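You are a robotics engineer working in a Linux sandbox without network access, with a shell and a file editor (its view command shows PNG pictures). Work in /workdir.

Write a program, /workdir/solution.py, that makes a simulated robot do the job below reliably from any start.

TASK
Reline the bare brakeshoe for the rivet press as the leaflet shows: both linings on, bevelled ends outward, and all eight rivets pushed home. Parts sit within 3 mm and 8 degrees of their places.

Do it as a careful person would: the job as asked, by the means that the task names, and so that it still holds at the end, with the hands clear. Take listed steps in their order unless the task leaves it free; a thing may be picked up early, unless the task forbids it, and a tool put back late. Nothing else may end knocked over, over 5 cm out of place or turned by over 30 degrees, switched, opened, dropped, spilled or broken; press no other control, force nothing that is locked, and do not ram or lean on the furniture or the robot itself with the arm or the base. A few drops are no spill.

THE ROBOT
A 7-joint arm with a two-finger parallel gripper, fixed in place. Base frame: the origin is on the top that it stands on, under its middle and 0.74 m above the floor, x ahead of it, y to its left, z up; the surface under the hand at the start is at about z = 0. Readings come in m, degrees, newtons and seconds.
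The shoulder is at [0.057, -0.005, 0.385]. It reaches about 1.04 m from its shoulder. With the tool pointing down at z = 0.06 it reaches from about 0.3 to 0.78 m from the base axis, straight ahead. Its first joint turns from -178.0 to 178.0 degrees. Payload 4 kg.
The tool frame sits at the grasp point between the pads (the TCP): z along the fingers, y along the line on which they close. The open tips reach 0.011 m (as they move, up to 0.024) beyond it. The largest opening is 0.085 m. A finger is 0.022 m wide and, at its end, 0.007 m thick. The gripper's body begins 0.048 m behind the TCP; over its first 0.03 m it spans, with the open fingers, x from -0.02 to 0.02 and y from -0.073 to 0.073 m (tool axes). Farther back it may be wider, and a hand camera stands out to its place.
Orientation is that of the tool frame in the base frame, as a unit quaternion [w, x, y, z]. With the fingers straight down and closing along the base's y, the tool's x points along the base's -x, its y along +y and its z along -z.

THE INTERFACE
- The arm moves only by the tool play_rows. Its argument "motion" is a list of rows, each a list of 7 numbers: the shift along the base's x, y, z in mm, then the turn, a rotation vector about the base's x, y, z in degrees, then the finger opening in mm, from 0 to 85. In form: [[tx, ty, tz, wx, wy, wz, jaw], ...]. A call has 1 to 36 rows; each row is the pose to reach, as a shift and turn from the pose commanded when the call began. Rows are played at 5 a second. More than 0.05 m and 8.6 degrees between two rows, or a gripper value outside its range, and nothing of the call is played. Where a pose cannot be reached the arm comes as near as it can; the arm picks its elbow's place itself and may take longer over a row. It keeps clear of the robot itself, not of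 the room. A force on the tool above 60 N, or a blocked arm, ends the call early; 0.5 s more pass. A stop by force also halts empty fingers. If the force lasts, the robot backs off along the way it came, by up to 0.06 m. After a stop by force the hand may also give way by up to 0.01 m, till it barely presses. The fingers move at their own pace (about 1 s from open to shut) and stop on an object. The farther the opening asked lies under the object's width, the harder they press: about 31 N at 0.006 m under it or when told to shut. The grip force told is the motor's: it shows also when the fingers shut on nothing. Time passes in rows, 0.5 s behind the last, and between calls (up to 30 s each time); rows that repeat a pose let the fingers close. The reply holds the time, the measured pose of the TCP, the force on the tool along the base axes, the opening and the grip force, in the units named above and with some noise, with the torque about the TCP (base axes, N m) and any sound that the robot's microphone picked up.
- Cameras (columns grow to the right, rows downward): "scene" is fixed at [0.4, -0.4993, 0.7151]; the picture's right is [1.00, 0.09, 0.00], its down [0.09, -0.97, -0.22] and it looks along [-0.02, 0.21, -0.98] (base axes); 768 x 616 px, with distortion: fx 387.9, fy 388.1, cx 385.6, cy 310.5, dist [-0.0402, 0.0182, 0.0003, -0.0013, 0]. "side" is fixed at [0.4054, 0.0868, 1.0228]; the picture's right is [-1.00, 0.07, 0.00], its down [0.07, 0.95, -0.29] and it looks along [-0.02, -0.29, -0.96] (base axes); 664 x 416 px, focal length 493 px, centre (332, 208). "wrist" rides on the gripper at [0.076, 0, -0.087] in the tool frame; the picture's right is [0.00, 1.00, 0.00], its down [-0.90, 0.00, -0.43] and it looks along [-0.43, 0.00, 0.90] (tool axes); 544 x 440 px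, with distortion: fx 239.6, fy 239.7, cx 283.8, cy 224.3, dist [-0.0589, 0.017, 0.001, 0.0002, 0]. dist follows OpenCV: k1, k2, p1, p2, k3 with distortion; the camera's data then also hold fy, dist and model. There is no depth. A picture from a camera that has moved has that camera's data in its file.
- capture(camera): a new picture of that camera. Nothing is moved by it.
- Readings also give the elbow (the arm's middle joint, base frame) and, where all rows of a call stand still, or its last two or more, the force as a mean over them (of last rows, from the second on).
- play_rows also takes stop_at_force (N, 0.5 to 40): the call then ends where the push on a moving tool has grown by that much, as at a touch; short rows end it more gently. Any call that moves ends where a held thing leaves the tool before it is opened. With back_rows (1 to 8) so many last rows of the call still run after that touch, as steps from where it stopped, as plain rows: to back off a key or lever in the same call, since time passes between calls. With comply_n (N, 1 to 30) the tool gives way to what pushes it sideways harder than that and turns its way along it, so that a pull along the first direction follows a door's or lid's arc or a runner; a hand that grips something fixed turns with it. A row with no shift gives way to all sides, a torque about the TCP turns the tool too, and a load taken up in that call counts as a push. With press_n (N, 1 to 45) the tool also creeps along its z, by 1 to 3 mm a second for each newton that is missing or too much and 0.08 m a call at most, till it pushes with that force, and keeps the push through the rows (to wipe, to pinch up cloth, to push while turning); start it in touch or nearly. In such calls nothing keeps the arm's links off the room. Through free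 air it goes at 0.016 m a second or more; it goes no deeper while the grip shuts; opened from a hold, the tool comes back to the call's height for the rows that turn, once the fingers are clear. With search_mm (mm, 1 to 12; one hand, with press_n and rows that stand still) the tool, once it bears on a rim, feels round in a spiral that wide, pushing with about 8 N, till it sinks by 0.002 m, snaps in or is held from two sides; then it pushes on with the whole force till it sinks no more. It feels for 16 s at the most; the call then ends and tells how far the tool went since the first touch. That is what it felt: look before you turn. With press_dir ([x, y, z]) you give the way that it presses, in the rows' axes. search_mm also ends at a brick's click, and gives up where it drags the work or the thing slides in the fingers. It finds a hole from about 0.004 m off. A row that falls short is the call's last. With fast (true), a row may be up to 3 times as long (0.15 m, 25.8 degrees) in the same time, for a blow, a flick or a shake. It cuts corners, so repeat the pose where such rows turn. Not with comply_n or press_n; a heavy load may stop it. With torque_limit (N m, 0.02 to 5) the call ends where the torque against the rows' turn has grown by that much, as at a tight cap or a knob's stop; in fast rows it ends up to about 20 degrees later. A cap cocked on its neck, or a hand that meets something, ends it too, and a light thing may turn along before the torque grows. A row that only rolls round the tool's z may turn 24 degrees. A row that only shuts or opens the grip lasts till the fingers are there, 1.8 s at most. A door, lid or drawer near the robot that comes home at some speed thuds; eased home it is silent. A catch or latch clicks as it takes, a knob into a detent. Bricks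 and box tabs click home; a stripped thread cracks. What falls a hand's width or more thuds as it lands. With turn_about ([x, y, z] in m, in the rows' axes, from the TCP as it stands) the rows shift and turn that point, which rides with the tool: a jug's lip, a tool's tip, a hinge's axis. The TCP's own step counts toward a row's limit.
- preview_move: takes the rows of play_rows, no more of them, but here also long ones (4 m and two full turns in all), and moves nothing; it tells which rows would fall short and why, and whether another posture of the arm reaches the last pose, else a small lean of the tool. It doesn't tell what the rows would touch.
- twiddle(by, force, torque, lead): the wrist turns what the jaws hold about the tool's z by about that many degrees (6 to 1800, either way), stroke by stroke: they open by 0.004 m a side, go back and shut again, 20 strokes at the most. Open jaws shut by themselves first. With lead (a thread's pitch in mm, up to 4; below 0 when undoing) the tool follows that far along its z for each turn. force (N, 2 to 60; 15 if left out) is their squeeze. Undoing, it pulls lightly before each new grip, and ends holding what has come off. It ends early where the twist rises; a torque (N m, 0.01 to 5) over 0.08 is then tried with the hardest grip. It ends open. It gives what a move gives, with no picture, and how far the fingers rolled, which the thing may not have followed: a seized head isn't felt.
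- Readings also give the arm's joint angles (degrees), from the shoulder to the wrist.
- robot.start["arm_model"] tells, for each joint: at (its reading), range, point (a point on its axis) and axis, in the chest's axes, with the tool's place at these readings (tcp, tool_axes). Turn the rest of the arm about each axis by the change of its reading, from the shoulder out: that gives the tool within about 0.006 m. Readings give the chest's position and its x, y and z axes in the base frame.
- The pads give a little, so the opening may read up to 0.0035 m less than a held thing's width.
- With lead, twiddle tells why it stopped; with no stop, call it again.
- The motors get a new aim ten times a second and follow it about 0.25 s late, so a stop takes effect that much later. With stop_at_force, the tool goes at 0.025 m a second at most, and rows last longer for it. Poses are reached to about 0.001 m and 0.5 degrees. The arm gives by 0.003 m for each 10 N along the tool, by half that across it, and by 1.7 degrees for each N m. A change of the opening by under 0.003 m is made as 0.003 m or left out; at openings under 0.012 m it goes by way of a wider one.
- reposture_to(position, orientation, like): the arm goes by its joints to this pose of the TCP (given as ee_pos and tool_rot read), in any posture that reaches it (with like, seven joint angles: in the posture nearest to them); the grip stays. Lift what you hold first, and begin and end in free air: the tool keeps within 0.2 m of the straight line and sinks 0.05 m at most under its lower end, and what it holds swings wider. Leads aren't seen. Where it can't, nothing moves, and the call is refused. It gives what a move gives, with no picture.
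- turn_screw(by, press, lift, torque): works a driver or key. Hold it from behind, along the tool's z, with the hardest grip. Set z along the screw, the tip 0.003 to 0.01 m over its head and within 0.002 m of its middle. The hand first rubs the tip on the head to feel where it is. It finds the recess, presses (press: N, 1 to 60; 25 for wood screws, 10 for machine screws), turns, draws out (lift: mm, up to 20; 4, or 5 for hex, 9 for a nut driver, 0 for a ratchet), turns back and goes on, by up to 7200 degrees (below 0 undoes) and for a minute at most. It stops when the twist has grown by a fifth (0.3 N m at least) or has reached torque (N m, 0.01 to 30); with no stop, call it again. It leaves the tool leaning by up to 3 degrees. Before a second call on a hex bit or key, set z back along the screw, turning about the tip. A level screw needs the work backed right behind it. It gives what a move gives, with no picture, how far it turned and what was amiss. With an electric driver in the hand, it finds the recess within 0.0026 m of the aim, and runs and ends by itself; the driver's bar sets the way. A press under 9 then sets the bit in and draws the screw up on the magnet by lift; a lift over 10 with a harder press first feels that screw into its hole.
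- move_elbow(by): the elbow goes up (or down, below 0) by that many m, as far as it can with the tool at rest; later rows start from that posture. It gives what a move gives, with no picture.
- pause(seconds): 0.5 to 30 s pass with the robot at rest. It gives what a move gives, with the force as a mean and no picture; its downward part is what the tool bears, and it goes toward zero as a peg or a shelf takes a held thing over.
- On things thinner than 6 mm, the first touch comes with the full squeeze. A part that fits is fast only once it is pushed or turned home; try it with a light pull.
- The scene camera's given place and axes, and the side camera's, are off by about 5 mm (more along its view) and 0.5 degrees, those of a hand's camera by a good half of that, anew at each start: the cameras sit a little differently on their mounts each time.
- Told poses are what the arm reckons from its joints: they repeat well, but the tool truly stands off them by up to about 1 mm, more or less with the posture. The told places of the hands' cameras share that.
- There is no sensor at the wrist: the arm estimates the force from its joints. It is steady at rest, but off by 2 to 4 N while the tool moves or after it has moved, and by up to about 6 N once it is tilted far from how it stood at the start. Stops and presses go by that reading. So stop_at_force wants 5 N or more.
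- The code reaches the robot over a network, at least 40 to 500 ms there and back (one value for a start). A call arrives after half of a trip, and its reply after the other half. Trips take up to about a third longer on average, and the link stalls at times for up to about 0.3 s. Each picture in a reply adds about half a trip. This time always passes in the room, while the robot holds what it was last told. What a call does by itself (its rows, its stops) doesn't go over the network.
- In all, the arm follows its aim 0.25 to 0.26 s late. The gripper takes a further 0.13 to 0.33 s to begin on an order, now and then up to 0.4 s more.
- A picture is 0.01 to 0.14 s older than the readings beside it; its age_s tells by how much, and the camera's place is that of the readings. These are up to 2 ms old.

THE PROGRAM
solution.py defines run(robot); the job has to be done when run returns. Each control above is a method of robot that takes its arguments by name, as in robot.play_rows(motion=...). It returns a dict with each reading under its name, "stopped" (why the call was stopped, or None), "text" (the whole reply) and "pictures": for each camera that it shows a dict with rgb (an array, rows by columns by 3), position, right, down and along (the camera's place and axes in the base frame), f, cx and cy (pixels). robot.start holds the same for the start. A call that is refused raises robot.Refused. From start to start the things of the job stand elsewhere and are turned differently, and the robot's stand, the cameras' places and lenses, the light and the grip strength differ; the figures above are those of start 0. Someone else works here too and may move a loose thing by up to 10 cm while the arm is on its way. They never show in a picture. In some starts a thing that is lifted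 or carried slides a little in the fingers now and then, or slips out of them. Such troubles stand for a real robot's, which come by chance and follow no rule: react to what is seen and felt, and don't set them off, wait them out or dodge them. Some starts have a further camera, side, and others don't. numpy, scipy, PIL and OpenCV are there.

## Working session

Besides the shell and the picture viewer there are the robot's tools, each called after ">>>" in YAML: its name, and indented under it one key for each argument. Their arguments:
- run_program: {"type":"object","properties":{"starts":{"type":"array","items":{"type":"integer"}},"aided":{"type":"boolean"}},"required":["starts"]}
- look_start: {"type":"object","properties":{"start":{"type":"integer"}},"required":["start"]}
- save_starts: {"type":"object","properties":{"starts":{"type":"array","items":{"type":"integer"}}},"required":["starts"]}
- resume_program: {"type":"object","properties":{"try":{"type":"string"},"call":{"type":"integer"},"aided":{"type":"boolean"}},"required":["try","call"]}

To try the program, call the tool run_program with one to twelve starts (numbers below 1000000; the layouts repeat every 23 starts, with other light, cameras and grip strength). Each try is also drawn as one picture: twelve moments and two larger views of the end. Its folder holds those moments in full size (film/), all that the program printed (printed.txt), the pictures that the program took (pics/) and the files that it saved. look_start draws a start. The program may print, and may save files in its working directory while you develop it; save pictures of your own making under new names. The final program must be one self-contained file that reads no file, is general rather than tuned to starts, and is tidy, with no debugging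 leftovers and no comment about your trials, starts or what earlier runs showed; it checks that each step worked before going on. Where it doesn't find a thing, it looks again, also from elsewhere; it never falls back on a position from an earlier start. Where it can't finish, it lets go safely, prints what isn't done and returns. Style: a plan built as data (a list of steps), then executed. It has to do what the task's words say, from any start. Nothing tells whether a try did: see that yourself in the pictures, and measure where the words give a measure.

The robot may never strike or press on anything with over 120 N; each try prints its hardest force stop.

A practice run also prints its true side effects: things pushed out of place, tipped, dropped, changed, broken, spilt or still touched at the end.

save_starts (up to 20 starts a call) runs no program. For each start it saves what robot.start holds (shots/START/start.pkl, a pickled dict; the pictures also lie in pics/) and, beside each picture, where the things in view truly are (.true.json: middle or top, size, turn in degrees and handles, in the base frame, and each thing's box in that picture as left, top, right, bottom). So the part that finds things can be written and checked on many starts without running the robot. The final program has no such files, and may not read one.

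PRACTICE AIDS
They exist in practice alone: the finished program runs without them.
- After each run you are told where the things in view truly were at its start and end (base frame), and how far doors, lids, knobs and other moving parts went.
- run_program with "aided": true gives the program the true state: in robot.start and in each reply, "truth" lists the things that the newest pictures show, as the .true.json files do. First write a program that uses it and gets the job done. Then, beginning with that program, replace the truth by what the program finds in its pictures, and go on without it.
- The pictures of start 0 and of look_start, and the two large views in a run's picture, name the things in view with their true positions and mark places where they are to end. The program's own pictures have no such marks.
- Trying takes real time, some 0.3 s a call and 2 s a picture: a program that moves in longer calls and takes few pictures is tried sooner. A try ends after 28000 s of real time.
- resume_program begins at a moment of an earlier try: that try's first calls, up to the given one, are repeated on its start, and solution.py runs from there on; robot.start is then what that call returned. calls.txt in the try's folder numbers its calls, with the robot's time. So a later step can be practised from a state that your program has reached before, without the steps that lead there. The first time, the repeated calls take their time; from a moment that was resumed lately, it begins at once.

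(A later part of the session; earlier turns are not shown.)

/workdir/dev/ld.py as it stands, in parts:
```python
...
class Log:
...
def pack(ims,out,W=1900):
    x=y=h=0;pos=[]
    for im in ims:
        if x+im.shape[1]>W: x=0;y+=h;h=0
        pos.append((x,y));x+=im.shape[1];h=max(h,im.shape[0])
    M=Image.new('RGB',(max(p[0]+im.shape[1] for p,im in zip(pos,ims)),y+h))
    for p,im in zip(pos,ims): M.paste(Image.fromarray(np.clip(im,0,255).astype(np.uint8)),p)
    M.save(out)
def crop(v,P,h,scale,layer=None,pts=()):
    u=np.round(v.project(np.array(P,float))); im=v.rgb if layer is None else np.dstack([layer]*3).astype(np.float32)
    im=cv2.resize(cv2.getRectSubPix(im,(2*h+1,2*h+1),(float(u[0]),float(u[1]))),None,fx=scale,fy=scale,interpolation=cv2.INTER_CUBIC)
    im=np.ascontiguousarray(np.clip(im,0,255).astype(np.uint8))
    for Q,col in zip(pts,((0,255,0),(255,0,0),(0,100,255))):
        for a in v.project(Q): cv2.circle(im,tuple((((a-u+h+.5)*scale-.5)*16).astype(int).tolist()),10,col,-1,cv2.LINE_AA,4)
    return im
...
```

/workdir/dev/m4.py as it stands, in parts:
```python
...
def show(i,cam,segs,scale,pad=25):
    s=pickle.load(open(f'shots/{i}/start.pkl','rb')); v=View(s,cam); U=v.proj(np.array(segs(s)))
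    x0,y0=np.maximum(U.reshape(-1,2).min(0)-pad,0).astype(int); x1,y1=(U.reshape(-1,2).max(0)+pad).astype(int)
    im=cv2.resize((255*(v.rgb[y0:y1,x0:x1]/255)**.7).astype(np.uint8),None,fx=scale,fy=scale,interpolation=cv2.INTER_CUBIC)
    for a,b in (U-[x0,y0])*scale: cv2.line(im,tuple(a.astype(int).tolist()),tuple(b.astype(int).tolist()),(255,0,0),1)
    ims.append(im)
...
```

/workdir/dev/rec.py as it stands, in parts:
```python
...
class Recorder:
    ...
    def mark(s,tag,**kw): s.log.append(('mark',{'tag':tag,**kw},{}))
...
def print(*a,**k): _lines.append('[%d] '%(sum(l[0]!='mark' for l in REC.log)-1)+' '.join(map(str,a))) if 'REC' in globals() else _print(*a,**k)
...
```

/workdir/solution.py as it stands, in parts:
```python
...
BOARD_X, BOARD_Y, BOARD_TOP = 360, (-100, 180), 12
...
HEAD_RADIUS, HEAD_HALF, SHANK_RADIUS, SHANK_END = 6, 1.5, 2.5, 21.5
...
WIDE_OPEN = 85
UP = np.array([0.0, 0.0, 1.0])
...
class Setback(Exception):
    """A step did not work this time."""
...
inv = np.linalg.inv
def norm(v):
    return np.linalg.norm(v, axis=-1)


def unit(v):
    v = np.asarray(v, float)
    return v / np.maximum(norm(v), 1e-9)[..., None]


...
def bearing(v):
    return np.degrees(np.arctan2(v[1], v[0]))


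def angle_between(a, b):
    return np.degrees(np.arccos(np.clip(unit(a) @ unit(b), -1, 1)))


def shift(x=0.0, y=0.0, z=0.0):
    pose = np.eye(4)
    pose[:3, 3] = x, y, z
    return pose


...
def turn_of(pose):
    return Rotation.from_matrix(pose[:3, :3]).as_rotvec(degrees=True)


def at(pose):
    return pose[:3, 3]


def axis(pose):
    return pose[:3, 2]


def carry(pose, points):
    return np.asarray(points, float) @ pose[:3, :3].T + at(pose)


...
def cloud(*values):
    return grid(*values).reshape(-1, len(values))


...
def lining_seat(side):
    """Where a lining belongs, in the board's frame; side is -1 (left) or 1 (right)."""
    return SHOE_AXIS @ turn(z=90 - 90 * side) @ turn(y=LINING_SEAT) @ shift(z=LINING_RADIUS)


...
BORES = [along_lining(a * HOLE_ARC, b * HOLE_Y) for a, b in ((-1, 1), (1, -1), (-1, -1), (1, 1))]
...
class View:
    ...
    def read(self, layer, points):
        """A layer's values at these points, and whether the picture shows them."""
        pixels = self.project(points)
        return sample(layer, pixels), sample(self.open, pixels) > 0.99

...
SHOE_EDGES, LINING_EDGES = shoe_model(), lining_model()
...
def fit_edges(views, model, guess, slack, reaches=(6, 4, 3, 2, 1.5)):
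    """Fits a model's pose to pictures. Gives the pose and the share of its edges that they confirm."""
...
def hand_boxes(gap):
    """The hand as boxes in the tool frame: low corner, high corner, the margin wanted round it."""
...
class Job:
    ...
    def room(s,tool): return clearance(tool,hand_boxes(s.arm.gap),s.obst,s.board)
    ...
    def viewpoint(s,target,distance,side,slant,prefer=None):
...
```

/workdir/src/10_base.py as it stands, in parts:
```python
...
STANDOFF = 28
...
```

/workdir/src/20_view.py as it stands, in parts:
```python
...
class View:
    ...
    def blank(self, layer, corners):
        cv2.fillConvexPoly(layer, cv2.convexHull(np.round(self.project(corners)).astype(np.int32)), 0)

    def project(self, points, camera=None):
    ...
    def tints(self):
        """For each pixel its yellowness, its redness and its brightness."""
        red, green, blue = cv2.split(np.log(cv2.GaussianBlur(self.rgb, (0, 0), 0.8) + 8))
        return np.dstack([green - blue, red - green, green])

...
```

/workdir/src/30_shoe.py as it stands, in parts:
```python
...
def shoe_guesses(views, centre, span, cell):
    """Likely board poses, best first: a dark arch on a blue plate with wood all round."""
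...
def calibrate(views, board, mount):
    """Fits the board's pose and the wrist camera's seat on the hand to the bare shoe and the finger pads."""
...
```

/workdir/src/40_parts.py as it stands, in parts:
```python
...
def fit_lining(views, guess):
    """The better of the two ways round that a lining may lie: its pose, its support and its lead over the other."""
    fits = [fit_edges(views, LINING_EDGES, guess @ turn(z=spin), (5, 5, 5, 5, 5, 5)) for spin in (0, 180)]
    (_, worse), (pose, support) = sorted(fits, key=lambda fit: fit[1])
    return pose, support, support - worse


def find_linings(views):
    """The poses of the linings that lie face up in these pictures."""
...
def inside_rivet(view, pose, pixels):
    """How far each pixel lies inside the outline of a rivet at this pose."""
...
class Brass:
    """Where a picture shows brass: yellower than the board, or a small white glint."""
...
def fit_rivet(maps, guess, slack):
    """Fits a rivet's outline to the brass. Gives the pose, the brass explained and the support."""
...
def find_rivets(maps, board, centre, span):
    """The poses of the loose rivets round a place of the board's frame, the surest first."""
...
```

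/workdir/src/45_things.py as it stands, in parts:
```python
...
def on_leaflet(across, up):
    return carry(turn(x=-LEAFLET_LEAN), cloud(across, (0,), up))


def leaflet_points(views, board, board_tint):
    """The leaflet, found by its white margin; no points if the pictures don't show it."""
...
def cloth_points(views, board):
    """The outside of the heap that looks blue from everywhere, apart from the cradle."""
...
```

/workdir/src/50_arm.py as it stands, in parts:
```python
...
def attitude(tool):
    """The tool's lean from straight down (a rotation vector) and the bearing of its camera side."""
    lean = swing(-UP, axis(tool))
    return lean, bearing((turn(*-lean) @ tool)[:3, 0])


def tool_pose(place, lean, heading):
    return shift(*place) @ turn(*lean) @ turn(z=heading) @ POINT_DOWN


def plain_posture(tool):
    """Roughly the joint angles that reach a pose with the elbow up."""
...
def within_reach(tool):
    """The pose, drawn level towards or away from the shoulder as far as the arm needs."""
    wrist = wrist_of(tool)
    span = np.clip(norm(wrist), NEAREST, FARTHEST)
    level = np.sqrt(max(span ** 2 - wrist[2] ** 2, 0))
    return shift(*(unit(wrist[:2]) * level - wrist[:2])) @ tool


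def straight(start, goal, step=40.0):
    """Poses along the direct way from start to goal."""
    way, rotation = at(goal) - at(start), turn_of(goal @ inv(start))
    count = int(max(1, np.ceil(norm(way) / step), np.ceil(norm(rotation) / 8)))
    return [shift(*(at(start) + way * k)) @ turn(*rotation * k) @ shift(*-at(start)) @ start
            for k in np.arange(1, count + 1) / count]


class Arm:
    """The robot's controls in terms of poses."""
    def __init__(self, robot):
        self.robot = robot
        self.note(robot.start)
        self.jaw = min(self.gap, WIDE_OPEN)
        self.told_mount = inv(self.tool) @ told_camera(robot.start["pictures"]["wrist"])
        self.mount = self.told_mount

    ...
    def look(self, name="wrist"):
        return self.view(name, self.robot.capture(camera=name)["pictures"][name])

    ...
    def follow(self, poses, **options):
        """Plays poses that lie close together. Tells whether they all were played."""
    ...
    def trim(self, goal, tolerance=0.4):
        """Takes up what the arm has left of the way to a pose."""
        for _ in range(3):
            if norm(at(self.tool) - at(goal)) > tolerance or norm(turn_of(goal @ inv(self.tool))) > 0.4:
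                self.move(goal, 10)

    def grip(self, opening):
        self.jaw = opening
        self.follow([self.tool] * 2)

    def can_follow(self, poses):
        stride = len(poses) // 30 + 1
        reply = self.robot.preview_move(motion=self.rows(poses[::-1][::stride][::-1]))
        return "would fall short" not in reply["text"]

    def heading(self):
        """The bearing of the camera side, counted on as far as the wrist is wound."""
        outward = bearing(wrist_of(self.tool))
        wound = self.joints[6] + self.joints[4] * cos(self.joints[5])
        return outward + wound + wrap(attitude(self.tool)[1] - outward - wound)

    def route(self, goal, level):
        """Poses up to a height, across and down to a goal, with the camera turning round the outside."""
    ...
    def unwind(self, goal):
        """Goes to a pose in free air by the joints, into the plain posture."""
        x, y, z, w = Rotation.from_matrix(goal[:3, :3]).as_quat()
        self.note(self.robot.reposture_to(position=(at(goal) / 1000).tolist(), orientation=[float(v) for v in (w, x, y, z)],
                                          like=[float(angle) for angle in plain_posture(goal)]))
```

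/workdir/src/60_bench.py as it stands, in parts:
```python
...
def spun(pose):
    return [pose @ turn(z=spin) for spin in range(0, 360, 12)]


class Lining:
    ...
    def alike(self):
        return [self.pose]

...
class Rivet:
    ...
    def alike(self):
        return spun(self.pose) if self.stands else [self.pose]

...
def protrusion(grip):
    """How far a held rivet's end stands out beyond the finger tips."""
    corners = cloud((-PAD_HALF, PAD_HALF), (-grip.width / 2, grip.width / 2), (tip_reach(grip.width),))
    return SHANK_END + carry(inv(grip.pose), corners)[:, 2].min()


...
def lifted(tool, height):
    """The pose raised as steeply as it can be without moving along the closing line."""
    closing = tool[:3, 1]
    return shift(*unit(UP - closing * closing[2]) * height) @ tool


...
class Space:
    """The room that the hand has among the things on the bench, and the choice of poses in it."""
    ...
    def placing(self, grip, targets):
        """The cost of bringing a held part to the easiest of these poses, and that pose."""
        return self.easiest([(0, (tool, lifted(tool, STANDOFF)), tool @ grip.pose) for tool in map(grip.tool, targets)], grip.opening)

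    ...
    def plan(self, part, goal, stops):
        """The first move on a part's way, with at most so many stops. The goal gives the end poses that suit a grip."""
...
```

View /workdir/view/a.png

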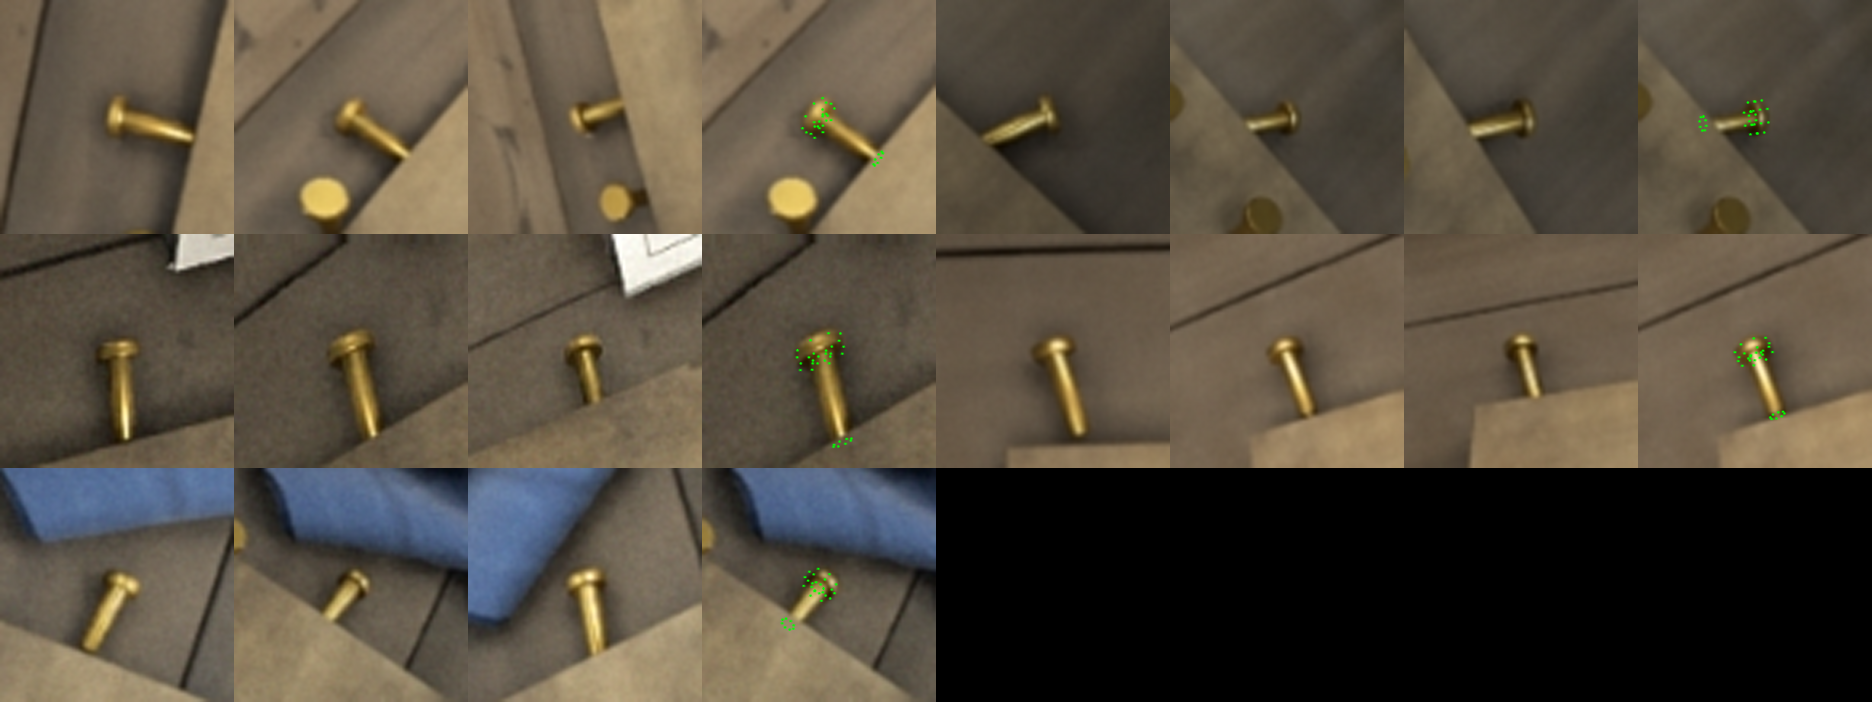

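```bash
cd /workdir && cat > src/70_job.py <<'E'
# ---------------------------------------------------------------- the job

LEFT, RIGHT = -1, 1

# A sight is a point of the board's frame, the camera's distance, bearing and slant from it, and maybe the hand's heading.
SHOE_SIGHTS = [((-40, 0, 80), 200, 180, 20, 180), ((0, 0, 80), 190, 90, 20, 90),
               ((30, 0, 80), 200, 45, 15, 30), ((0, 0, 80), 200, -90, 5, 90)]


def end_sights(side):
    return [((280 * side, -50, 20), 240, 90 + 30 * side, 15), ((295 * side, 100, 20), 230, 90, 10),
            ((295 * side, 100, 20), 230, 90 + 90 * side, 30), ((295 * side, 100, 20), 230, -90 - 30 * side, 25)]


class Job:
    def __init__(self, robot):
        self.arm = Arm(robot)
        self.overview = [self.arm.view(*item) for item in robot.start["pictures"].items()]
        self.board = self.tint = None
        self.clutter, self.loose = [], []
        self.laid = {}
        self.held = self.grip = None

    # Getting about

    def space(self, without=None):
        return Space(self.board, self.clutter + [carry(part.pose, part.body) for part in self.loose if part is not without])

    def free_path(self, goal):
        space, boxes = self.space(), hand_boxes(max(self.arm.gap, self.arm.jaw))
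        if self.held:
            load = carry(self.grip.pose, self.held.body)
            boxes = np.vstack([boxes, np.r_[load.min(0), load.max(0), 9]])
        wanted = np.minimum(np.minimum(space.room(self.arm.tool, boxes), space.room(goal, boxes)) - 3, 15)
        for level in range(110, 351, 30):
            path = self.arm.route(goal, level)
            if all((space.room(tool, boxes) >= wanted).all() for tool in path):
                break
        return path

    def travel(self, goal):
        path = self.free_path(goal)
        if not self.arm.can_follow(path):
            self.arm.follow(self.free_path(aloft(self.arm.tool)))
            self.arm.unwind(aloft(goal))
            path = self.free_path(goal)
        if not self.arm.follow(path):
            raise Setback(f"the arm did not get there ({self.arm.stopped})")

    def see(self, point, distance, side, slant, heading=None):
        """A picture from this sight in a list, which is empty if the camera can't be brought there."""
        yaw = bearing(self.board[:3, 0])
        tool = self.space().viewpoint(self.arm, carry(self.board, point), distance, yaw + side, slant,
                                      None if heading is None else yaw + heading)
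        if tool is None:
            return []
        self.arm.jaw = WIDE_OPEN
        self.travel(tool)
        return [self.arm.look()]

    def see_all(self, sights):
        return [view for sight in sights for view in self.see(*sight)]

    # Finding things

    def find_shoe(self):
        for self.board in shoe_guesses(self.overview, (300, 0), 750, 8):
            self.clutter = [carry(self.board @ shift(y=BOARD_Y[1]), on_leaflet(np.arange(-360, 361, 20), np.arange(0, 320, 20)))]
            views = self.see((0, 0, 60), 300, 90, 3)
            for guess in shoe_guesses(views, at(self.board), 270, 3)[:1]:
                self.board = fit_edges(views, SHOE_EDGES, guess, (20, 20, 4, 0.5, 0.5, 5))[0]
                views += self.see_all(SHOE_SIGHTS)
                board, mount, support = calibrate(views, self.board, self.arm.told_mount)
                if support > 0.6:
                    self.board, self.arm.mount, self.tint = board, mount, board_tint(views, board)
                    self.clutter = [leaflet_points(views, board, self.tint), cloth_points(views + self.overview, board)]
                    self.views = views
                    return
        raise Setback("the shoe is nowhere to be seen")

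    def survey(self, side):
        views = self.see_all(end_sights(side))
        rivets = find_rivets([Brass(view, self.tint) for view in views], self.board, (300 * side, 60), 200)
        parts = [Lining(pose) for pose in find_linings(views) if at(pose)[2] < 60] + [Rivet(pose) for pose in rivets]
        self.loose = [part for part in self.loose if self.side_of(part) != side] + [part for part in parts if self.side_of(part) == side]
        self.views += views
        self.clutter = [leaflet_points(self.views, self.board, self.tint), cloth_points(self.views, self.board)]

    def side_of(self, part):
        return np.sign(carry(inv(self.board), at(part.pose))[0])

    # Handling

    def choose(self, kind, side, goal):
        parts = [part for part in self.loose if isinstance(part, kind)]
        for group in ([part for part in parts if self.side_of(part) == side], parts):
            moves = list(filter(None, (self.space(part).plan(part, goal, 2) for part in group)))
            if moves:
                return min(moves, key=lambda move: move.cost)
        raise Setback(f"no {kind.name} is within reach")

    def pick_up(self, move):
        arm, part, grip = self.arm, move.part, move.grip
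        arm.jaw = grip.opening
        self.travel(lifted(move.tool, STANDOFF))
        view = arm.look()
        if isinstance(part, Lining):
            pose, support = fit_edges([view], LINING_EDGES, move.tool @ grip.pose, (4, 4, 2, 2, 2, 3))
        else:
            slack = (4, 4, 0.05, 0, 0, 0) if part.stands else (0.1, 4, 4, 10, 0.1, 0)
            pose, _, support = fit_rivet([Brass(view, self.tint)], move.tool @ grip.pose, slack)
        if support < 0.4:
            raise Setback(f"the {part.name} is not where it was")
        tool = grip.tool(pose)
        arm.trim(lifted(tool, 14), 0.6)
        if isinstance(part, Rivet) and not part.stands:
            arm.touch(lifted(tool, -4), 0.4)
        else:
            arm.move(tool, 5, stop_at_force=9)
            if not arm.stopped:
                arm.trim(tool)
        if norm(at(arm.tool) - at(tool)) > 3:
            arm.move(lifted(arm.tool, STANDOFF), 10)
            raise Setback(f"the fingers met something beside the {part.name}")
        inside = inv(arm.tool) @ pose
        arm.grip(max(grip.width - 12, 0))
        self.loose.remove(part)
        self.held, self.grip = part, replace(grip, pose=shift(at(inside)[0], at(grip.pose)[1], at(inside)[2]) @ shift(*-at(grip.pose)) @ grip.pose)
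        arm.move(lifted(arm.tool, STANDOFF), 10)
        if abs(arm.gap - grip.width) > 3:
            raise Setback(f"the {part.name} is not in the fingers")

    def inspect_load(self):
        """Looks at how the held part sits in the fingers. Gives the picture."""
        view = self.arm.look()
        guess = self.arm.tool @ self.grip.pose
        if isinstance(self.held, Lining):
            pose, support = fit_edges([view], LINING_EDGES, guess, (5, 1, 3, 2, 8, 1), (8, 6, 4, 3, 2, 1.5))
        else:
            pose, _, support = fit_rivet([Brass(view, self.tint)], guess, (3, 1, 0.1, 1, 5, 0))
        if support < 0.2:
            raise Setback(f"the {self.held.name} has shifted in the fingers")
        self.grip.pose = inv(self.arm.tool) @ pose
        return view

    def bring(self, goal, height):
        """Carries the held part to this height over the easiest of its goal's poses. Gives that pose and a picture."""
        for _ in range(3):
            target = self.space().placing(self.grip, goal(self.grip))[1]
            if target is None:
                break
            hover = target @ shift(z=height)
            if norm(at(self.arm.tool) - at(self.grip.tool(hover))) > 15 or norm(turn_of(inv(self.arm.tool) @ self.grip.tool(hover))) > 25:
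                self.travel(self.grip.tool(hover))
            self.arm.trim(self.grip.tool(hover), 1.5)
            view = self.inspect_load()
            if norm(turn_of(inv(hover) @ self.arm.tool @ self.grip.pose)) < 6:
                return target, view
        raise Setback(f"the {self.held.name} can't be placed as it is held")

    def let_go(self, direction=UP):
        self.arm.grip(self.grip.opening)
        self.held = self.grip = None
        self.arm.move(shift(*direction * STANDOFF) @ self.arm.tool, 10)

    def put_down(self, stop):
        """Puts the held part on the board, and looks at how it has come to rest."""
        if isinstance(stop, Rivet) and not stop.stands:
            target = stop.pose
            self.travel(lifted(self.grip.tool(target), STANDOFF))
        else:
            target = self.bring(lambda grip: stop.alike(), STANDOFF)[0]
        self.arm.trim(shift(z=5) @ self.grip.tool(target))
        self.arm.touch(shift(z=-5) @ self.grip.tool(target), 0.2)
        self.let_go()
        spot = carry(inv(self.board), at(stop.pose))
        views = self.see_all([(spot, 190, side, 25) for side in (30, 150)])
        if isinstance(stop, Lining):
            self.loose += [Lining(pose) for pose in find_linings(views) if norm(at(pose) - at(stop.pose)) < 40]
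        else:
            self.loose += [Rivet(pose) for pose in find_rivets([Brass(view, self.tint) for view in views], self.board, spot, 70)]

    def fetch(self, kind, side, goal):
        """Gets a part into the hand with a grip that suits the goal."""
        for _ in range(6):
            move = self.choose(kind, side, goal)
            self.pick_up(move)
            if move.stop is None:
                return
            self.put_down(move.stop)
        raise Setback(f"no good grip on a {kind.name} was found")

    # The steps

    def shoe_in(self, views, linings):
        """The board's pose by what these pictures show of the shoe beside the linings."""
        shown = [view.open for view in views]
        for view in views:
            view.open = view.open.copy()
            for pose in linings:
                view.blank(view.open, carry(pose, np.r_[Lining.body * (1.03, 1.08, 1), Lining.body * (1, 1.08, 1) - 10 * UP]))
        board, support = fit_edges(views, SHOE_EDGES, self.board, (3, 3, 1, 0.2, 0.2, 0.5), (4, 3, 2, 1.5))
        for view, view.open in zip(views, shown):
            pass
        return board, support

    def lay_lining(self, side):
        arm = self.arm

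        def goal(grip):
            return [] if grip.rough else [self.board @ lining_seat(side)]

        self.fetch(Lining, side, goal)
        view = self.bring(goal, 12)[1]
        board, support = self.shoe_in([view], [arm.tool @ self.grip.pose, *self.laid.values()])
        seat = board @ lining_seat(side)
        arm.trim(self.grip.tool(seat @ shift(z=3)), 0.25)
        arm.touch(self.grip.tool(seat @ shift(z=-5)), 0.2)
        self.let_go(axis(seat))
        views = self.see_all([(at(lining_seat(side)) * (0.6, 1, 1), 190, way, 22) for way in (90, -90)])
        self.laid[side] = fit_lining(views, seat)[0]
        self.shoe_in(views, self.laid.values())

    def set_rivet(self, side, number):
        arm = self.arm

        def goal(grip):
            return spun(self.laid[side] @ BORES[number] @ shift(z=SHANK_END - 10)) * int(protrusion(grip) > 10.5 and not grip.rough)

        self.fetch(Rivet, side, goal)
        target, view = self.bring(goal, 24)
        lining, support = fit_edges([view], LINING_EDGES, self.laid[side], (3, 3, 1.5, 0.5, 0.5, 1), (5, 4, 3, 2, 1.5))
        mouth = lining @ inv(self.laid[side]) @ target @ shift(z=10) @ self.bias(side, number)
        arm.trim(self.grip.tool(mouth @ shift(z=2)), 0.3)
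        deep = self.grip.tool(mouth @ shift(z=1.5 - protrusion(self.grip)))
        arm.move(deep, 3, stop_at_force=7)
        arm.look()
        self.let_go(axis(mouth))
        arm.look()

    def bias(self, side, number):
        return np.eye(4)


def run(robot):
    job = Job(robot)
    job.find_shoe()
    for side in (RIGHT, LEFT):
        job.survey(side)
    for side in (LEFT, RIGHT):
        job.lay_lining(side)
        for number in range(4):
            try:
                job.set_rivet(side, number)
            except Setback as e:
                print("SETBACK", e)
                if job.held: job.let_go()
                job.survey(side)
    job.see_all(SHOE_SIGHTS[1:3])
E
python - <<'E'
p='/workdir/src/50_arm.py'; s=open(p).read()
s=s.replace('''    def grip(self, opening):''','''    def touch(self, goal, ease):
        """Goes towards a pose till something is met, then eases off by this much. Tells whether it met something."""
        back = unit(at(self.tool) - at(goal))
        self.move(goal, 1.5, stop_at_force=6)
        met, contact = bool(self.stopped), at(self.tool).copy()
        for _ in range(6):
            if (at(self.tool) - contact) @ back < ease:
                self.move(shift(*back * 0.8) @ self.tool)
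        return met

    def grip(self, opening):''')
s=s.replace('''def straight(''','''def aloft(tool):
    """An upright pose high over this one."""
    return within_reach(tool_pose((*at(tool)[:2], 300), (0, 0, 0), attitude(tool)[1]))


def straight(''')
open(p,'w').write(s)
p='/workdir/src/30_shoe.py'; s=open(p).read()
s+='''def board_tint(views, board):
    """The colour of the board behind the shoe."""
    wood = carry(board, cloud(np.arange(-200, 200, 8), np.arange(70, 170, 8), (BOARD_TOP,)))
    return np.median(np.vstack([tints[seen] for tints, seen in (view.read(view.tints(), wood) for view in views)]), 0)


'''
open(p,'w').write(s)
E
cat > dev/trace.py <<'E'
# ---- development tracing
def _d(a,b):
    m=inv(a)@b; return '%s %s'%(at(m),turn_of(m))
import sys as _sys
def _wrap(name,show,callers=None):
    owner,attr=(globals()[name.split('.')[0]],name.split('.')[1]) if '.' in name else (None,name)
    f=getattr(owner,attr) if owner else globals()[attr]
    def g(*a,**k):
        who=_sys._getframe(1).f_code.co_name; r=f(*a,**k)
        if callers is None or who not in callers: print(who+'>'+attr,show(r,*a,**k))
        return r
    setattr(owner,attr,g) if owner else globals().__setitem__(attr,g)
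def _mk(kind,r,g): REC.mark(kind,pose=r[0],guess=g); return ''
_wrap('fit_edges',lambda r,v,m,g,*a:_mk('lin' if m is LINING_EDGES else 'shoe',r,g)+'%s sup %.2f'%(_d(g,r[0]),r[1]),('find_linings','fit_lining','<listcomp>','<genexpr>'))
_wrap('fit_rivet',lambda r,m,g,*a:_mk('riv',r,g)+'%s gain %.0f sup %.2f'%(_d(g,r[0]),r[1],r[2]),('rivet_at','<listcomp>','<genexpr>'))
_wrap('fit_lining',lambda r,v,g:_mk('lin',r,g)+'%s sup %.2f lead %.2f'%(_d(g,r[0]),r[1],r[2]),('find_linings','<genexpr>'))
_wrap('calibrate',lambda r,v,b,m:(REC.mark('cal',board=r[0],mount=r[1]),at(r[0]),_d(m,r[1]),'%.2f'%r[2])[1:])
_wrap('Job.choose',lambda m,s,*a:'%s at %s tilt %.0f cost %.1f lam %.0f w%d stop %s j %s'%(m.part.name,carry(inv(s.board),at(m.part.pose)),angle_between(axis(m.part.pose),UP),m.cost,np.degrees(np.arctan2(-m.grip.pose[0,2],-m.grip.pose[2,2])),m.grip.width,m.stop and (carry(inv(s.board),at(m.stop.pose)),getattr(m.stop,'stands','')),np.round(plain_posture(m.tool))))
_wrap('Job.survey',lambda r,s,*a:' '.join('%s%s'%(p.name[0],carry(inv(s.board),at(p.pose)).round().astype(int)) for p in s.loose))
_wrap('Arm.touch',lambda r,s,g,*a:'%s left %.1f'%(r,norm(at(s.tool)-at(g))))
_wrap('Arm.move',lambda r,s,g,*a,**k:'%s off %s F %s'%(r,_d(g,s.tool),s.force),('trim','touch','let_go'))
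_wrap('Arm.grip',lambda r,s,o:'%.0f gap %.1f'%(o,s.gap))
_wrap('Arm.unwind',lambda r,s,g:np.round(s.joints))
E
cat > dev/build.sh <<'E'
cd /workdir; cat src/*.py "$@" dev/trace.py dev/rec.py > solution.py; python -m py_compile solution.py; rm -rf __pycache__
E
sh dev/build.sh
```

```text
(no output)
```

>>> run_program:
  starts: [0,3]
  aided: true

```text
start 0: the program ran to its end; ended at 359 s after 289 calls; force stops 0; side effects: none; picture: runs/008_start0/film.png
truly, at the start (base frame, m): brake lining middle [0.614, -0.159, 0.017], turned -129.0 degrees; lining rivet middle [0.674, -0.388, 0.024], turned 78.0 degrees; lining rivet middle [0.67, -0.344, 0.024], turned 144.0 degrees; lining rivet middle [0.636, -0.388, 0.024], turned 35.0 degrees; lining rivet middle [0.63, -0.417, 0.024], turned -113.0 degrees; brake lining middle [0.116, -0.23, 0.023], turned 180.0 degrees; lining rivet middle [0.083, -0.392, 0.024], turned -156.0 degrees; lining rivet middle [0.053, -0.421, 0.024], turned -154.0 degrees; lining rivet middle [0.03, -0.26, 0.024], turned -104.0 degrees; lining rivet middle [0.093, -0.327, 0.024], turned 99.0 degrees; bare brakeshoe middle [0.38, -0.265, 0.054], turned 180.0 degrees; lining board middle [0.38, -0.305, 0.011], turned 180.0 degrees; lining leaflet middle [0.402, -0.577, 0.133], turned 179.0 degrees
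truly, at the end (base frame, m): brake lining middle [0.443, -0.266, 0.081], turned 0.0 degrees; lining rivet middle [0.469, -0.25, 0.065], turned -119.0 degrees; lining rivet middle [0.567, -0.268, 0.017], turned -85.0 degrees; lining rivet middle [0.414, -0.248, 0.103], turned 58.0 degrees; lining rivet middle [0.412, -0.28, 0.088], turned -102.0 degrees; brake lining middle [0.317, -0.265, 0.081], turned 180.0 degrees; lining rivet middle [0.347, -0.25, 0.088], turned -57.0 degrees; lining rivet middle [0.347, -0.28, 0.088], turned 34.0 degrees; lining rivet middle [0.29, -0.25, 0.064], turned 39.0 degrees; lining rivet middle [0.241, -0.299, 0.029], turned -158.0 degrees; bare brakeshoe middle [0.38, -0.265, 0.054], turned 180.0 degrees; lining board middle [0.38, -0.305, 0.011], turned 180.0 degrees; lining leaflet middle [0.402, -0.577, 0.133], turned 179.0 degrees

start 3: the program ran to its end; ended at 66 s after 53 calls; force stops 0; side effects: none; picture: runs/008_start3/film.png
truly, at the start (base frame, m): brake lining middle [0.241, 0.513, 0.023], turned -104.0 degrees; lining rivet middle [0.416, 0.54, 0.024], turned -63.0 degrees; lining rivet middle [0.442, 0.502, 0.024], turned -139.0 degrees; lining rivet middle [0.378, 0.613, 0.024], turned 180.0 degrees; lining rivet middle [0.343, 0.649, 0.012], turned 94.0 degrees; brake lining middle [0.23, 0.016, 0.023], turned -90.0 degrees; lining rivet middle [0.458, -0.02, 0.005], turned 53.0 degrees; lining rivet middle [0.45, 0.015, 0.012], turned 4.0 degrees; lining rivet middle [0.334, 0.007, 0.024], turned -137.0 degrees; lining rivet middle [0.324, -0.053, 0.024], turned 19.0 degrees; lining leaflet middle [0.582, 0.293, 0.133], turned -90.0 degrees; bare brakeshoe middle [0.265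, 0.28, 0.054], turned -90.0 degrees; lining board middle [0.305, 0.28, 0.011], turned -90.0 degrees
truly, at the end (base frame, m): brake lining middle [0.246, 0.467, 0.026], turned -151.0 degrees; lining rivet middle [0.416, 0.54, 0.024], turned -63.0 degrees; lining rivet middle [0.442, 0.502, 0.024], turned -139.0 degrees; lining rivet middle [0.378, 0.613, 0.024], turned 180.0 degrees; lining rivet middle [0.343, 0.649, 0.012], turned 94.0 degrees; brake lining middle [0.23, 0.016, 0.023], turned -90.0 degrees; lining rivet middle [0.334, 0.007, 0.024], turned -137.0 degrees; lining rivet middle [0.324, -0.053, 0.024], turned 19.0 degrees; bare brakeshoe middle [0.265, 0.28, 0.054], turned -90.0 degrees; lining board middle [0.305, 0.28, 0.011], turned -90.0 degrees; lining leaflet middle [0.582, 0.293, 0.133], turned -90.0 degrees
CRASH (hover))
    ~~~~~~~~~~~^^^^^^^^^^^^^^^^^^^^^^^
  File "solution.py", line 1109, in travel
    raise Setback(f"the arm did not get there ({self.arm.stopped})")
<run_path>.Setback: the arm did not get there (stopped in row 10: the held thing left the tool; the commanded pose is now the measured one)
```

```bash
cd /workdir && cut -c1-190 runs/008_start0/notes.txt | grep -v "pick_up>move\|>grip"; head -16 runs/008_start3/notes.txt | cut -c1-250; wc -l src/*
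```

```text
[3] find_shoe>fit_edges [ 2.8  0.3 -5.6] [-0.1 -0.2 -0. ] sup 0.87
[15] find_shoe>calibrate (array([ 380.9, -264.6,   -0.1]), '[ 1.6  1.9 -5.1] [-0.1 -0.3 -0.1]', '0.92')
[27] run>survey l[264 -35  35] r[350  -5  34] r[327 156  33] r[297 127  33] r[287  62  34]
[39] run>survey l[264 -35  35] r[350  -5  34] r[327 156  33] r[297 127  33] r[287  62  34] l[-235 -106   30] r[-290   79   35] r[-250  152   34] r[-256  123   34] r[-294  123   34]
[39] fetch>choose lining at [-234.8 -106.2   30. ] tilt 6 cost 0.8 lam -0 w56 stop None j [ -13.   63.    0.   73.    0.   47. -116.]
[42] pick_up>fit_edges [-0.5 -0.5 -0.4] [-0.1  0.2  0. ] sup 0.92
[52] inspect_load>fit_edges [ 1.4  0.4 -0.1] [-0.2 -0.6 -0.2] sup 0.85
[52] shoe_in>fit_edges [ 0.4 -0.1 -0.8] [-0.  -0.1 -0. ] sup 0.34
[56] lay_lining>touch True left 8.5
[64] lay_lining>fit_lining [-0.4 -0.1  2. ] [-0.1 -0.4  0.1] sup 0.93 lead 0.10
[64] shoe_in>fit_edges [-0.3 -0.1 -0.1] [0.  0.1 0. ] sup 0.72
[64] fetch>choose rivet at [-255.9  123.1   33.8] tilt 1 cost 0.9 lam -0 w12 stop None j [-34.  74.   0.  42.   0.  63. -50.]
[67] pick_up>fit_rivet [ 0.9  0.  -0. ] [ 0. -0. -0.] gain 275 sup 0.93
[79] inspect_load>fit_rivet [-1.9  0.5 -0. ] [ 0.6 -6.8  0. ] gain 325 sup 0.78
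[82] inspect_load>fit_rivet [ 0.6 -0.8 -0. ] [ 0.2 -0.6  0. ] gain 338 sup 0.80
[82] set_rivet>fit_edges [-0.1  0.2  1.2] [-0.1 -0.2 -0. ] sup 0.90
[86] set_rivet>move False off [ 1.1  0.2 -6.4] [-0.3 -0.1  0.1] F [0.2 0.6 0.3]
[90] fetch>choose rivet at [-289.7   79.4   35.2] tilt 1 cost 1.8 lam -0 w12 stop None j [-30.  76.   0.  38.   0.  65. -90.]
[93] pick_up>fit_rivet [ 0.2  0.  -0. ] [ 0. -0.  0.] gain 269 sup 0.89
[105] inspect_load>fit_rivet [-2.2  0.5 -0. ] [ 0.  -6.8  0. ] gain 315 sup 0.44
[107] inspect_load>fit_rivet [-0. -0. -0.] [0.5 0.  0. ] gain 348 sup 0.58
[107] set_rivet>fit_edges [1.3 0.2 0.8] [-0.  -0.1 -0. ] sup 0.88
[111] set_rivet>move False off [ 0.6  0.  -7. ] [-0.2  0.  -0. ] F [ 0.3  1.1 -0.2]
[115] fetch>choose rivet at [-249.8  152.3   33.6] tilt 1 cost 1.3 lam 8 w12 stop None j [ -39.   75.    0.   41.    0.   62. -104.]
[118] pick_up>fit_rivet [ 0.6  0.  -0. ] [ 0. -0. -0.] gain 303 sup 0.94
[130] inspect_load>fit_rivet [-0.1 -0.1 -0. ] [ 0.3 -1.7 -0. ] gain 392 sup 0.65
[130] set_rivet>fit_edges [ 0.5 -0.3  0.4] [ 0.   0.3 -0.2] sup 0.93
[134] set_rivet>move True off [ 0.1  0.5 -0. ] [ 0.3 -0.3  0.1] F [1.3 1.1 0.8]
[138] fetch>choose rivet at [-293.8  123.2   34.3] tilt 1 cost 2.7 lam 16 w12 stop None j [-25.  76.   0.  41.   0.  59. 109.]
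[139]   !! preview_move None None ['would fall short: row 14, 15, 16, 17 (row 14: joint 7 at its end (1 is at the shoulder); short by 0.004 m and 72.0 degrees; another posture of the arm rea
[141] travel>unwind [-32.  62.   1.  23.  -1.  95. 117.]
[143] pick_up>fit_rivet [-0.1  0.2 -0. ] [-0. -0. -0.] gain 352 sup 1.01
[153]   !! preview_move None None ['would fall short: row 14, 15, 16 (row 14: joint 7 at its end (1 is at the shoulder); short by 0.003 m and 70.0 degrees; another posture of the arm reaches
[155] travel>unwind [-28.  32.   3.  82.  -2.  65. -93.]
[157] inspect_load>fit_rivet [ 1.7 -0.7 -0. ] [-0.8  0.9 -0. ] gain 420 sup 0.90
[157] set_rivet>fit_edges [ 0.2 -1.   1. ] [-0.1  0.1 -0.3] sup 0.85
[161] set_rivet>move True off [-1.1  0.5 -0.5] [ 0.1  0.2 -0.1] F [2.3 0.5 0.9]
[165] fetch>choose lining at [264.2 -34.6  34.7] tilt 1 cost 1.8 lam 18 w56 stop None j [-56.  50.   0. 138.   0.  15.  56.]
[168] pick_up>fit_edges [-0.5 -0.4 -0. ] [ 0.6  0.2 -0. ] sup 0.94
[180] inspect_load>fit_edges [ 0.2 -0.5 -0.2] [-0.  -0.2 -0.4] sup 0.92
[180] shoe_in>fit_edges [0. 0. 0.] [-0. -0.  0.] sup 0.00
[185] lay_lining>touch True left 7.6
[193] lay_lining>fit_lining [0.3 0.3 0.9] [-0.   0.1  0. ] sup 0.95 lead 0.12
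[193] shoe_in>fit_edges [-0.3 -0.4 -0. ] [ 0.  -0.   0.1] sup 0.63
[193] fetch>choose rivet at [327.2 156.4  33.1] tilt 0 cost 0.8 lam -0 w12 stop None j [-90.  49.   0. 112.   0.  19. -90.]
[194]   !! preview_move None None ['would fall short: row 14, 15, 16, 17 (row 14: joint 7 at its end (1 is at the shoulder); short by 0.003 m and 59.0 degrees; another posture of the arm rea
[196] travel>unwind [-87.  22.   5. 100.  -2.  58. -87.]
[198] pick_up>fit_rivet [ 0.5  0.4 -0. ] [ 0. -0.  0.] gain 253 sup 0.85
[211] inspect_load>fit_rivet [-0.7 -0.2 -0. ] [ 0.  -4.3  0. ] gain 333 sup 0.52
[211] set_rivet>fit_edges [-0.3 -0.1  0.7] [-0.   0.1  0. ] sup 0.92
[215] set_rivet>move False off [ 0.1 -0.1 -5.8] [ 0.2  0.2 -0.3] F [-1.7 -0.7 -0.5]
[219] fetch>choose rivet at [349.8  -5.1  33.8] tilt 2 cost 1.9 lam 8 w12 stop None j [-103.   46.    0.  138.    0.   -6.  -65.]
[222] pick_up>fit_rivet [-0.2 -0.2 -0. ] [-0. -0. -0.] gain 284 sup 0.88
[229] inspect_load>fit_rivet [-0.6 -1.  -0. ] [-0.8 -1.4 -0. ] gain 350 sup 0.63
[229] set_rivet>fit_edges [-0.3 -0.1  1.3] [ 0.1 -0.2  0. ] sup 0.90
[232] set_rivet>move True off [-0.5 -0.4 -0.3] [ 0.   0.1 -0. ] F [-5.2  0.1  1.4]
[236] fetch>choose rivet at [296.9 127.2  33.3] tilt 1 cost 0.8 lam -0 w12 stop None j [-86.  48.   0. 118.   0.  14. -22.]
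[239] pick_up>fit_rivet [1.2 0.1 0. ] [-0. -0. -0.] gain 285 sup 0.80
[252] inspect_load>fit_rivet [-1.6 -0.3 -0. ] [-0.1 -4.2  0. ] gain 331 sup 0.55
[252] set_rivet>fit_edges [-0.7  0.3  0.6] [ 0.1  0.2 -0.1] sup 0.90
[256] set_rivet>move True off [-1.1 -0.6  0.7] [-0.1 -0.1  0.2] F [-3.3 -1.5  0.6]
[260] fetch>choose rivet at [286.7  61.7  33.9] tilt 1 cost 1.6 lam -0 w12 stop None j [-83.  46.   0. 130.   0.   4. -25.]
[263] pick_up>fit_rivet [ 0.1  0.1 -0. ] [-0. -0. -0.] gain 278 sup 0.76
[275] inspect_load>fit_rivet [-0.9  0.2 -0. ] [ 0.1 -5.9  0. ] gain 302 sup 0.54
[275] set_rivet>fit_edges [1.4 0.2 1. ] [ 0.  -0.1 -0. ] sup 0.90
[279] set_rivet>move False off [ 0.1 -0.2 -6.7] [0.1 0.  0.1] F [-2.2 -1.5  0.9]
[3] find_shoe>fit_edges [ 2.  -0.7 -1.8] [ 0.  -0.1  0.1] sup 0.89
[15] find_shoe>calibrate (array([265.2, 279. ,  -0.3]), '[-2.3  0.6 -1. ] [0.1 0.1 0.1]', '0.92')
[27] run>survey l[264 -35  35] r[273  68  35] r[333  58  34] r[265 184  22] r[300 202   6]
[39] run>survey l[264 -35  35] r[273  68  35] r[333  58  34] r[265 184  22] r[300 202   6] l[-232  -23   35] r[-333  114   34] r[-369   78   22] r[-259  152   34] r[-221  177   34]
[39] fetch>choose lining at [-232.4  -23.5   34.6] tilt 1 cost 2.4 lam -0 w56 stop None j [70. 58.  0. 85.  0. 38.  6.]
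[42] pick_up>fit_edges [-0.6 -0.2  0.3] [ 0.4  0.4 -0. ] sup 0.96
[46] pick_up>move True off [-0.8  0.2  0.6] [-0.  -0.1 -0.2] F [-1.4  1.2  0.6]
[50] pick_up>grip 44 gap 55.9
[51] pick_up>move True off [-0.  -0.  -0.4] [-0.  -0.2 -0. ] F [-0.6  1.6 -2.3]
[53]   !! play_rows 66.1 stopped in row 10: the held thing left the tool; the commanded pose is now the measured one []
[53] Traceback (most recent call last):
  File "solution.py", line 1367, in run
    try: _run(REC)
         ~~~~^^^^^
  File "solution.py", line 1312, in run
    job.lay_lining(side)
  148 src/10_base.py
  253 src/20_view.py
   65 src/30_shoe.py
  153 src/40_parts.py
   40 src/45_things.py
  165 src/50_arm.py
  237 src/60_bench.py
  259 src/70_job.py
 1320 total
```

View /workdir/runs/008_start0/film.png

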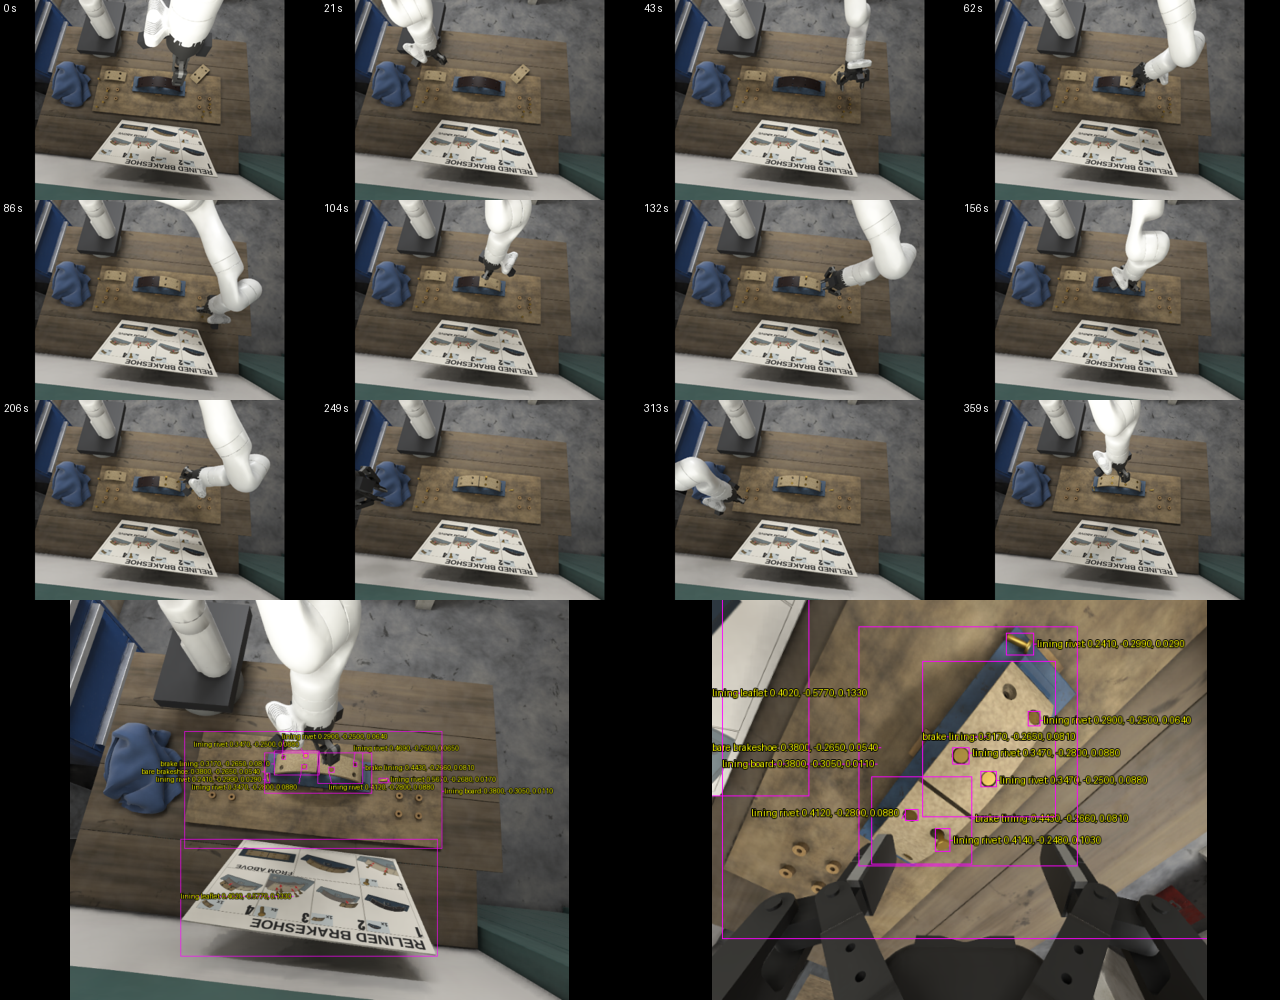

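```bash
cd /workdir && cat >> dev/ld.py <<'E'
def outline(v,pose,h,scale,layer=None,pts=()):
    P=carry(pose,RIVET_MIDDLE); im=crop(v,P,h,scale,layer,pts); u=np.round(v.project(P)); n=im.shape[0]
    px=(cloud(range(n),range(n))[:,::-1]+.5)/scale-.5-h+u; d=inside_rivet(v,pose,px).reshape(n,n)
    im[(abs(d)<.5/scale)&(np.add.outer(range(n),range(n))%4<2)]=(0,255,255); return im
def marks(L,k,n): return [m for i,m in L.marks if i==n and m['tag']==k]
E
rm -f view/a.png; OMP_NUM_THREADS=1 python - <<'E'
exec(open('dev/ld.py').read())
L=Log('runs/008_start0'); y=board_tint(L.views[:5],L.board); ims=[]
for n,m in((82,87),(107,112),(130,135),(157,162),(229,233),(275,280)):
    v=L.at(n); p=marks(L,'riv',n)[0]['pose']; w=L.at(m)
    ims+=[outline(v,p,26,5.8),outline(v,p,26,5.8,Brass(v,y).share*200*v.open+50*(1-v.open)),outline(w,w.tool@inv(v.tool)@p,26,5.8)]
pack(ims,'view/a.png')
E
```

```text
(no output)
```

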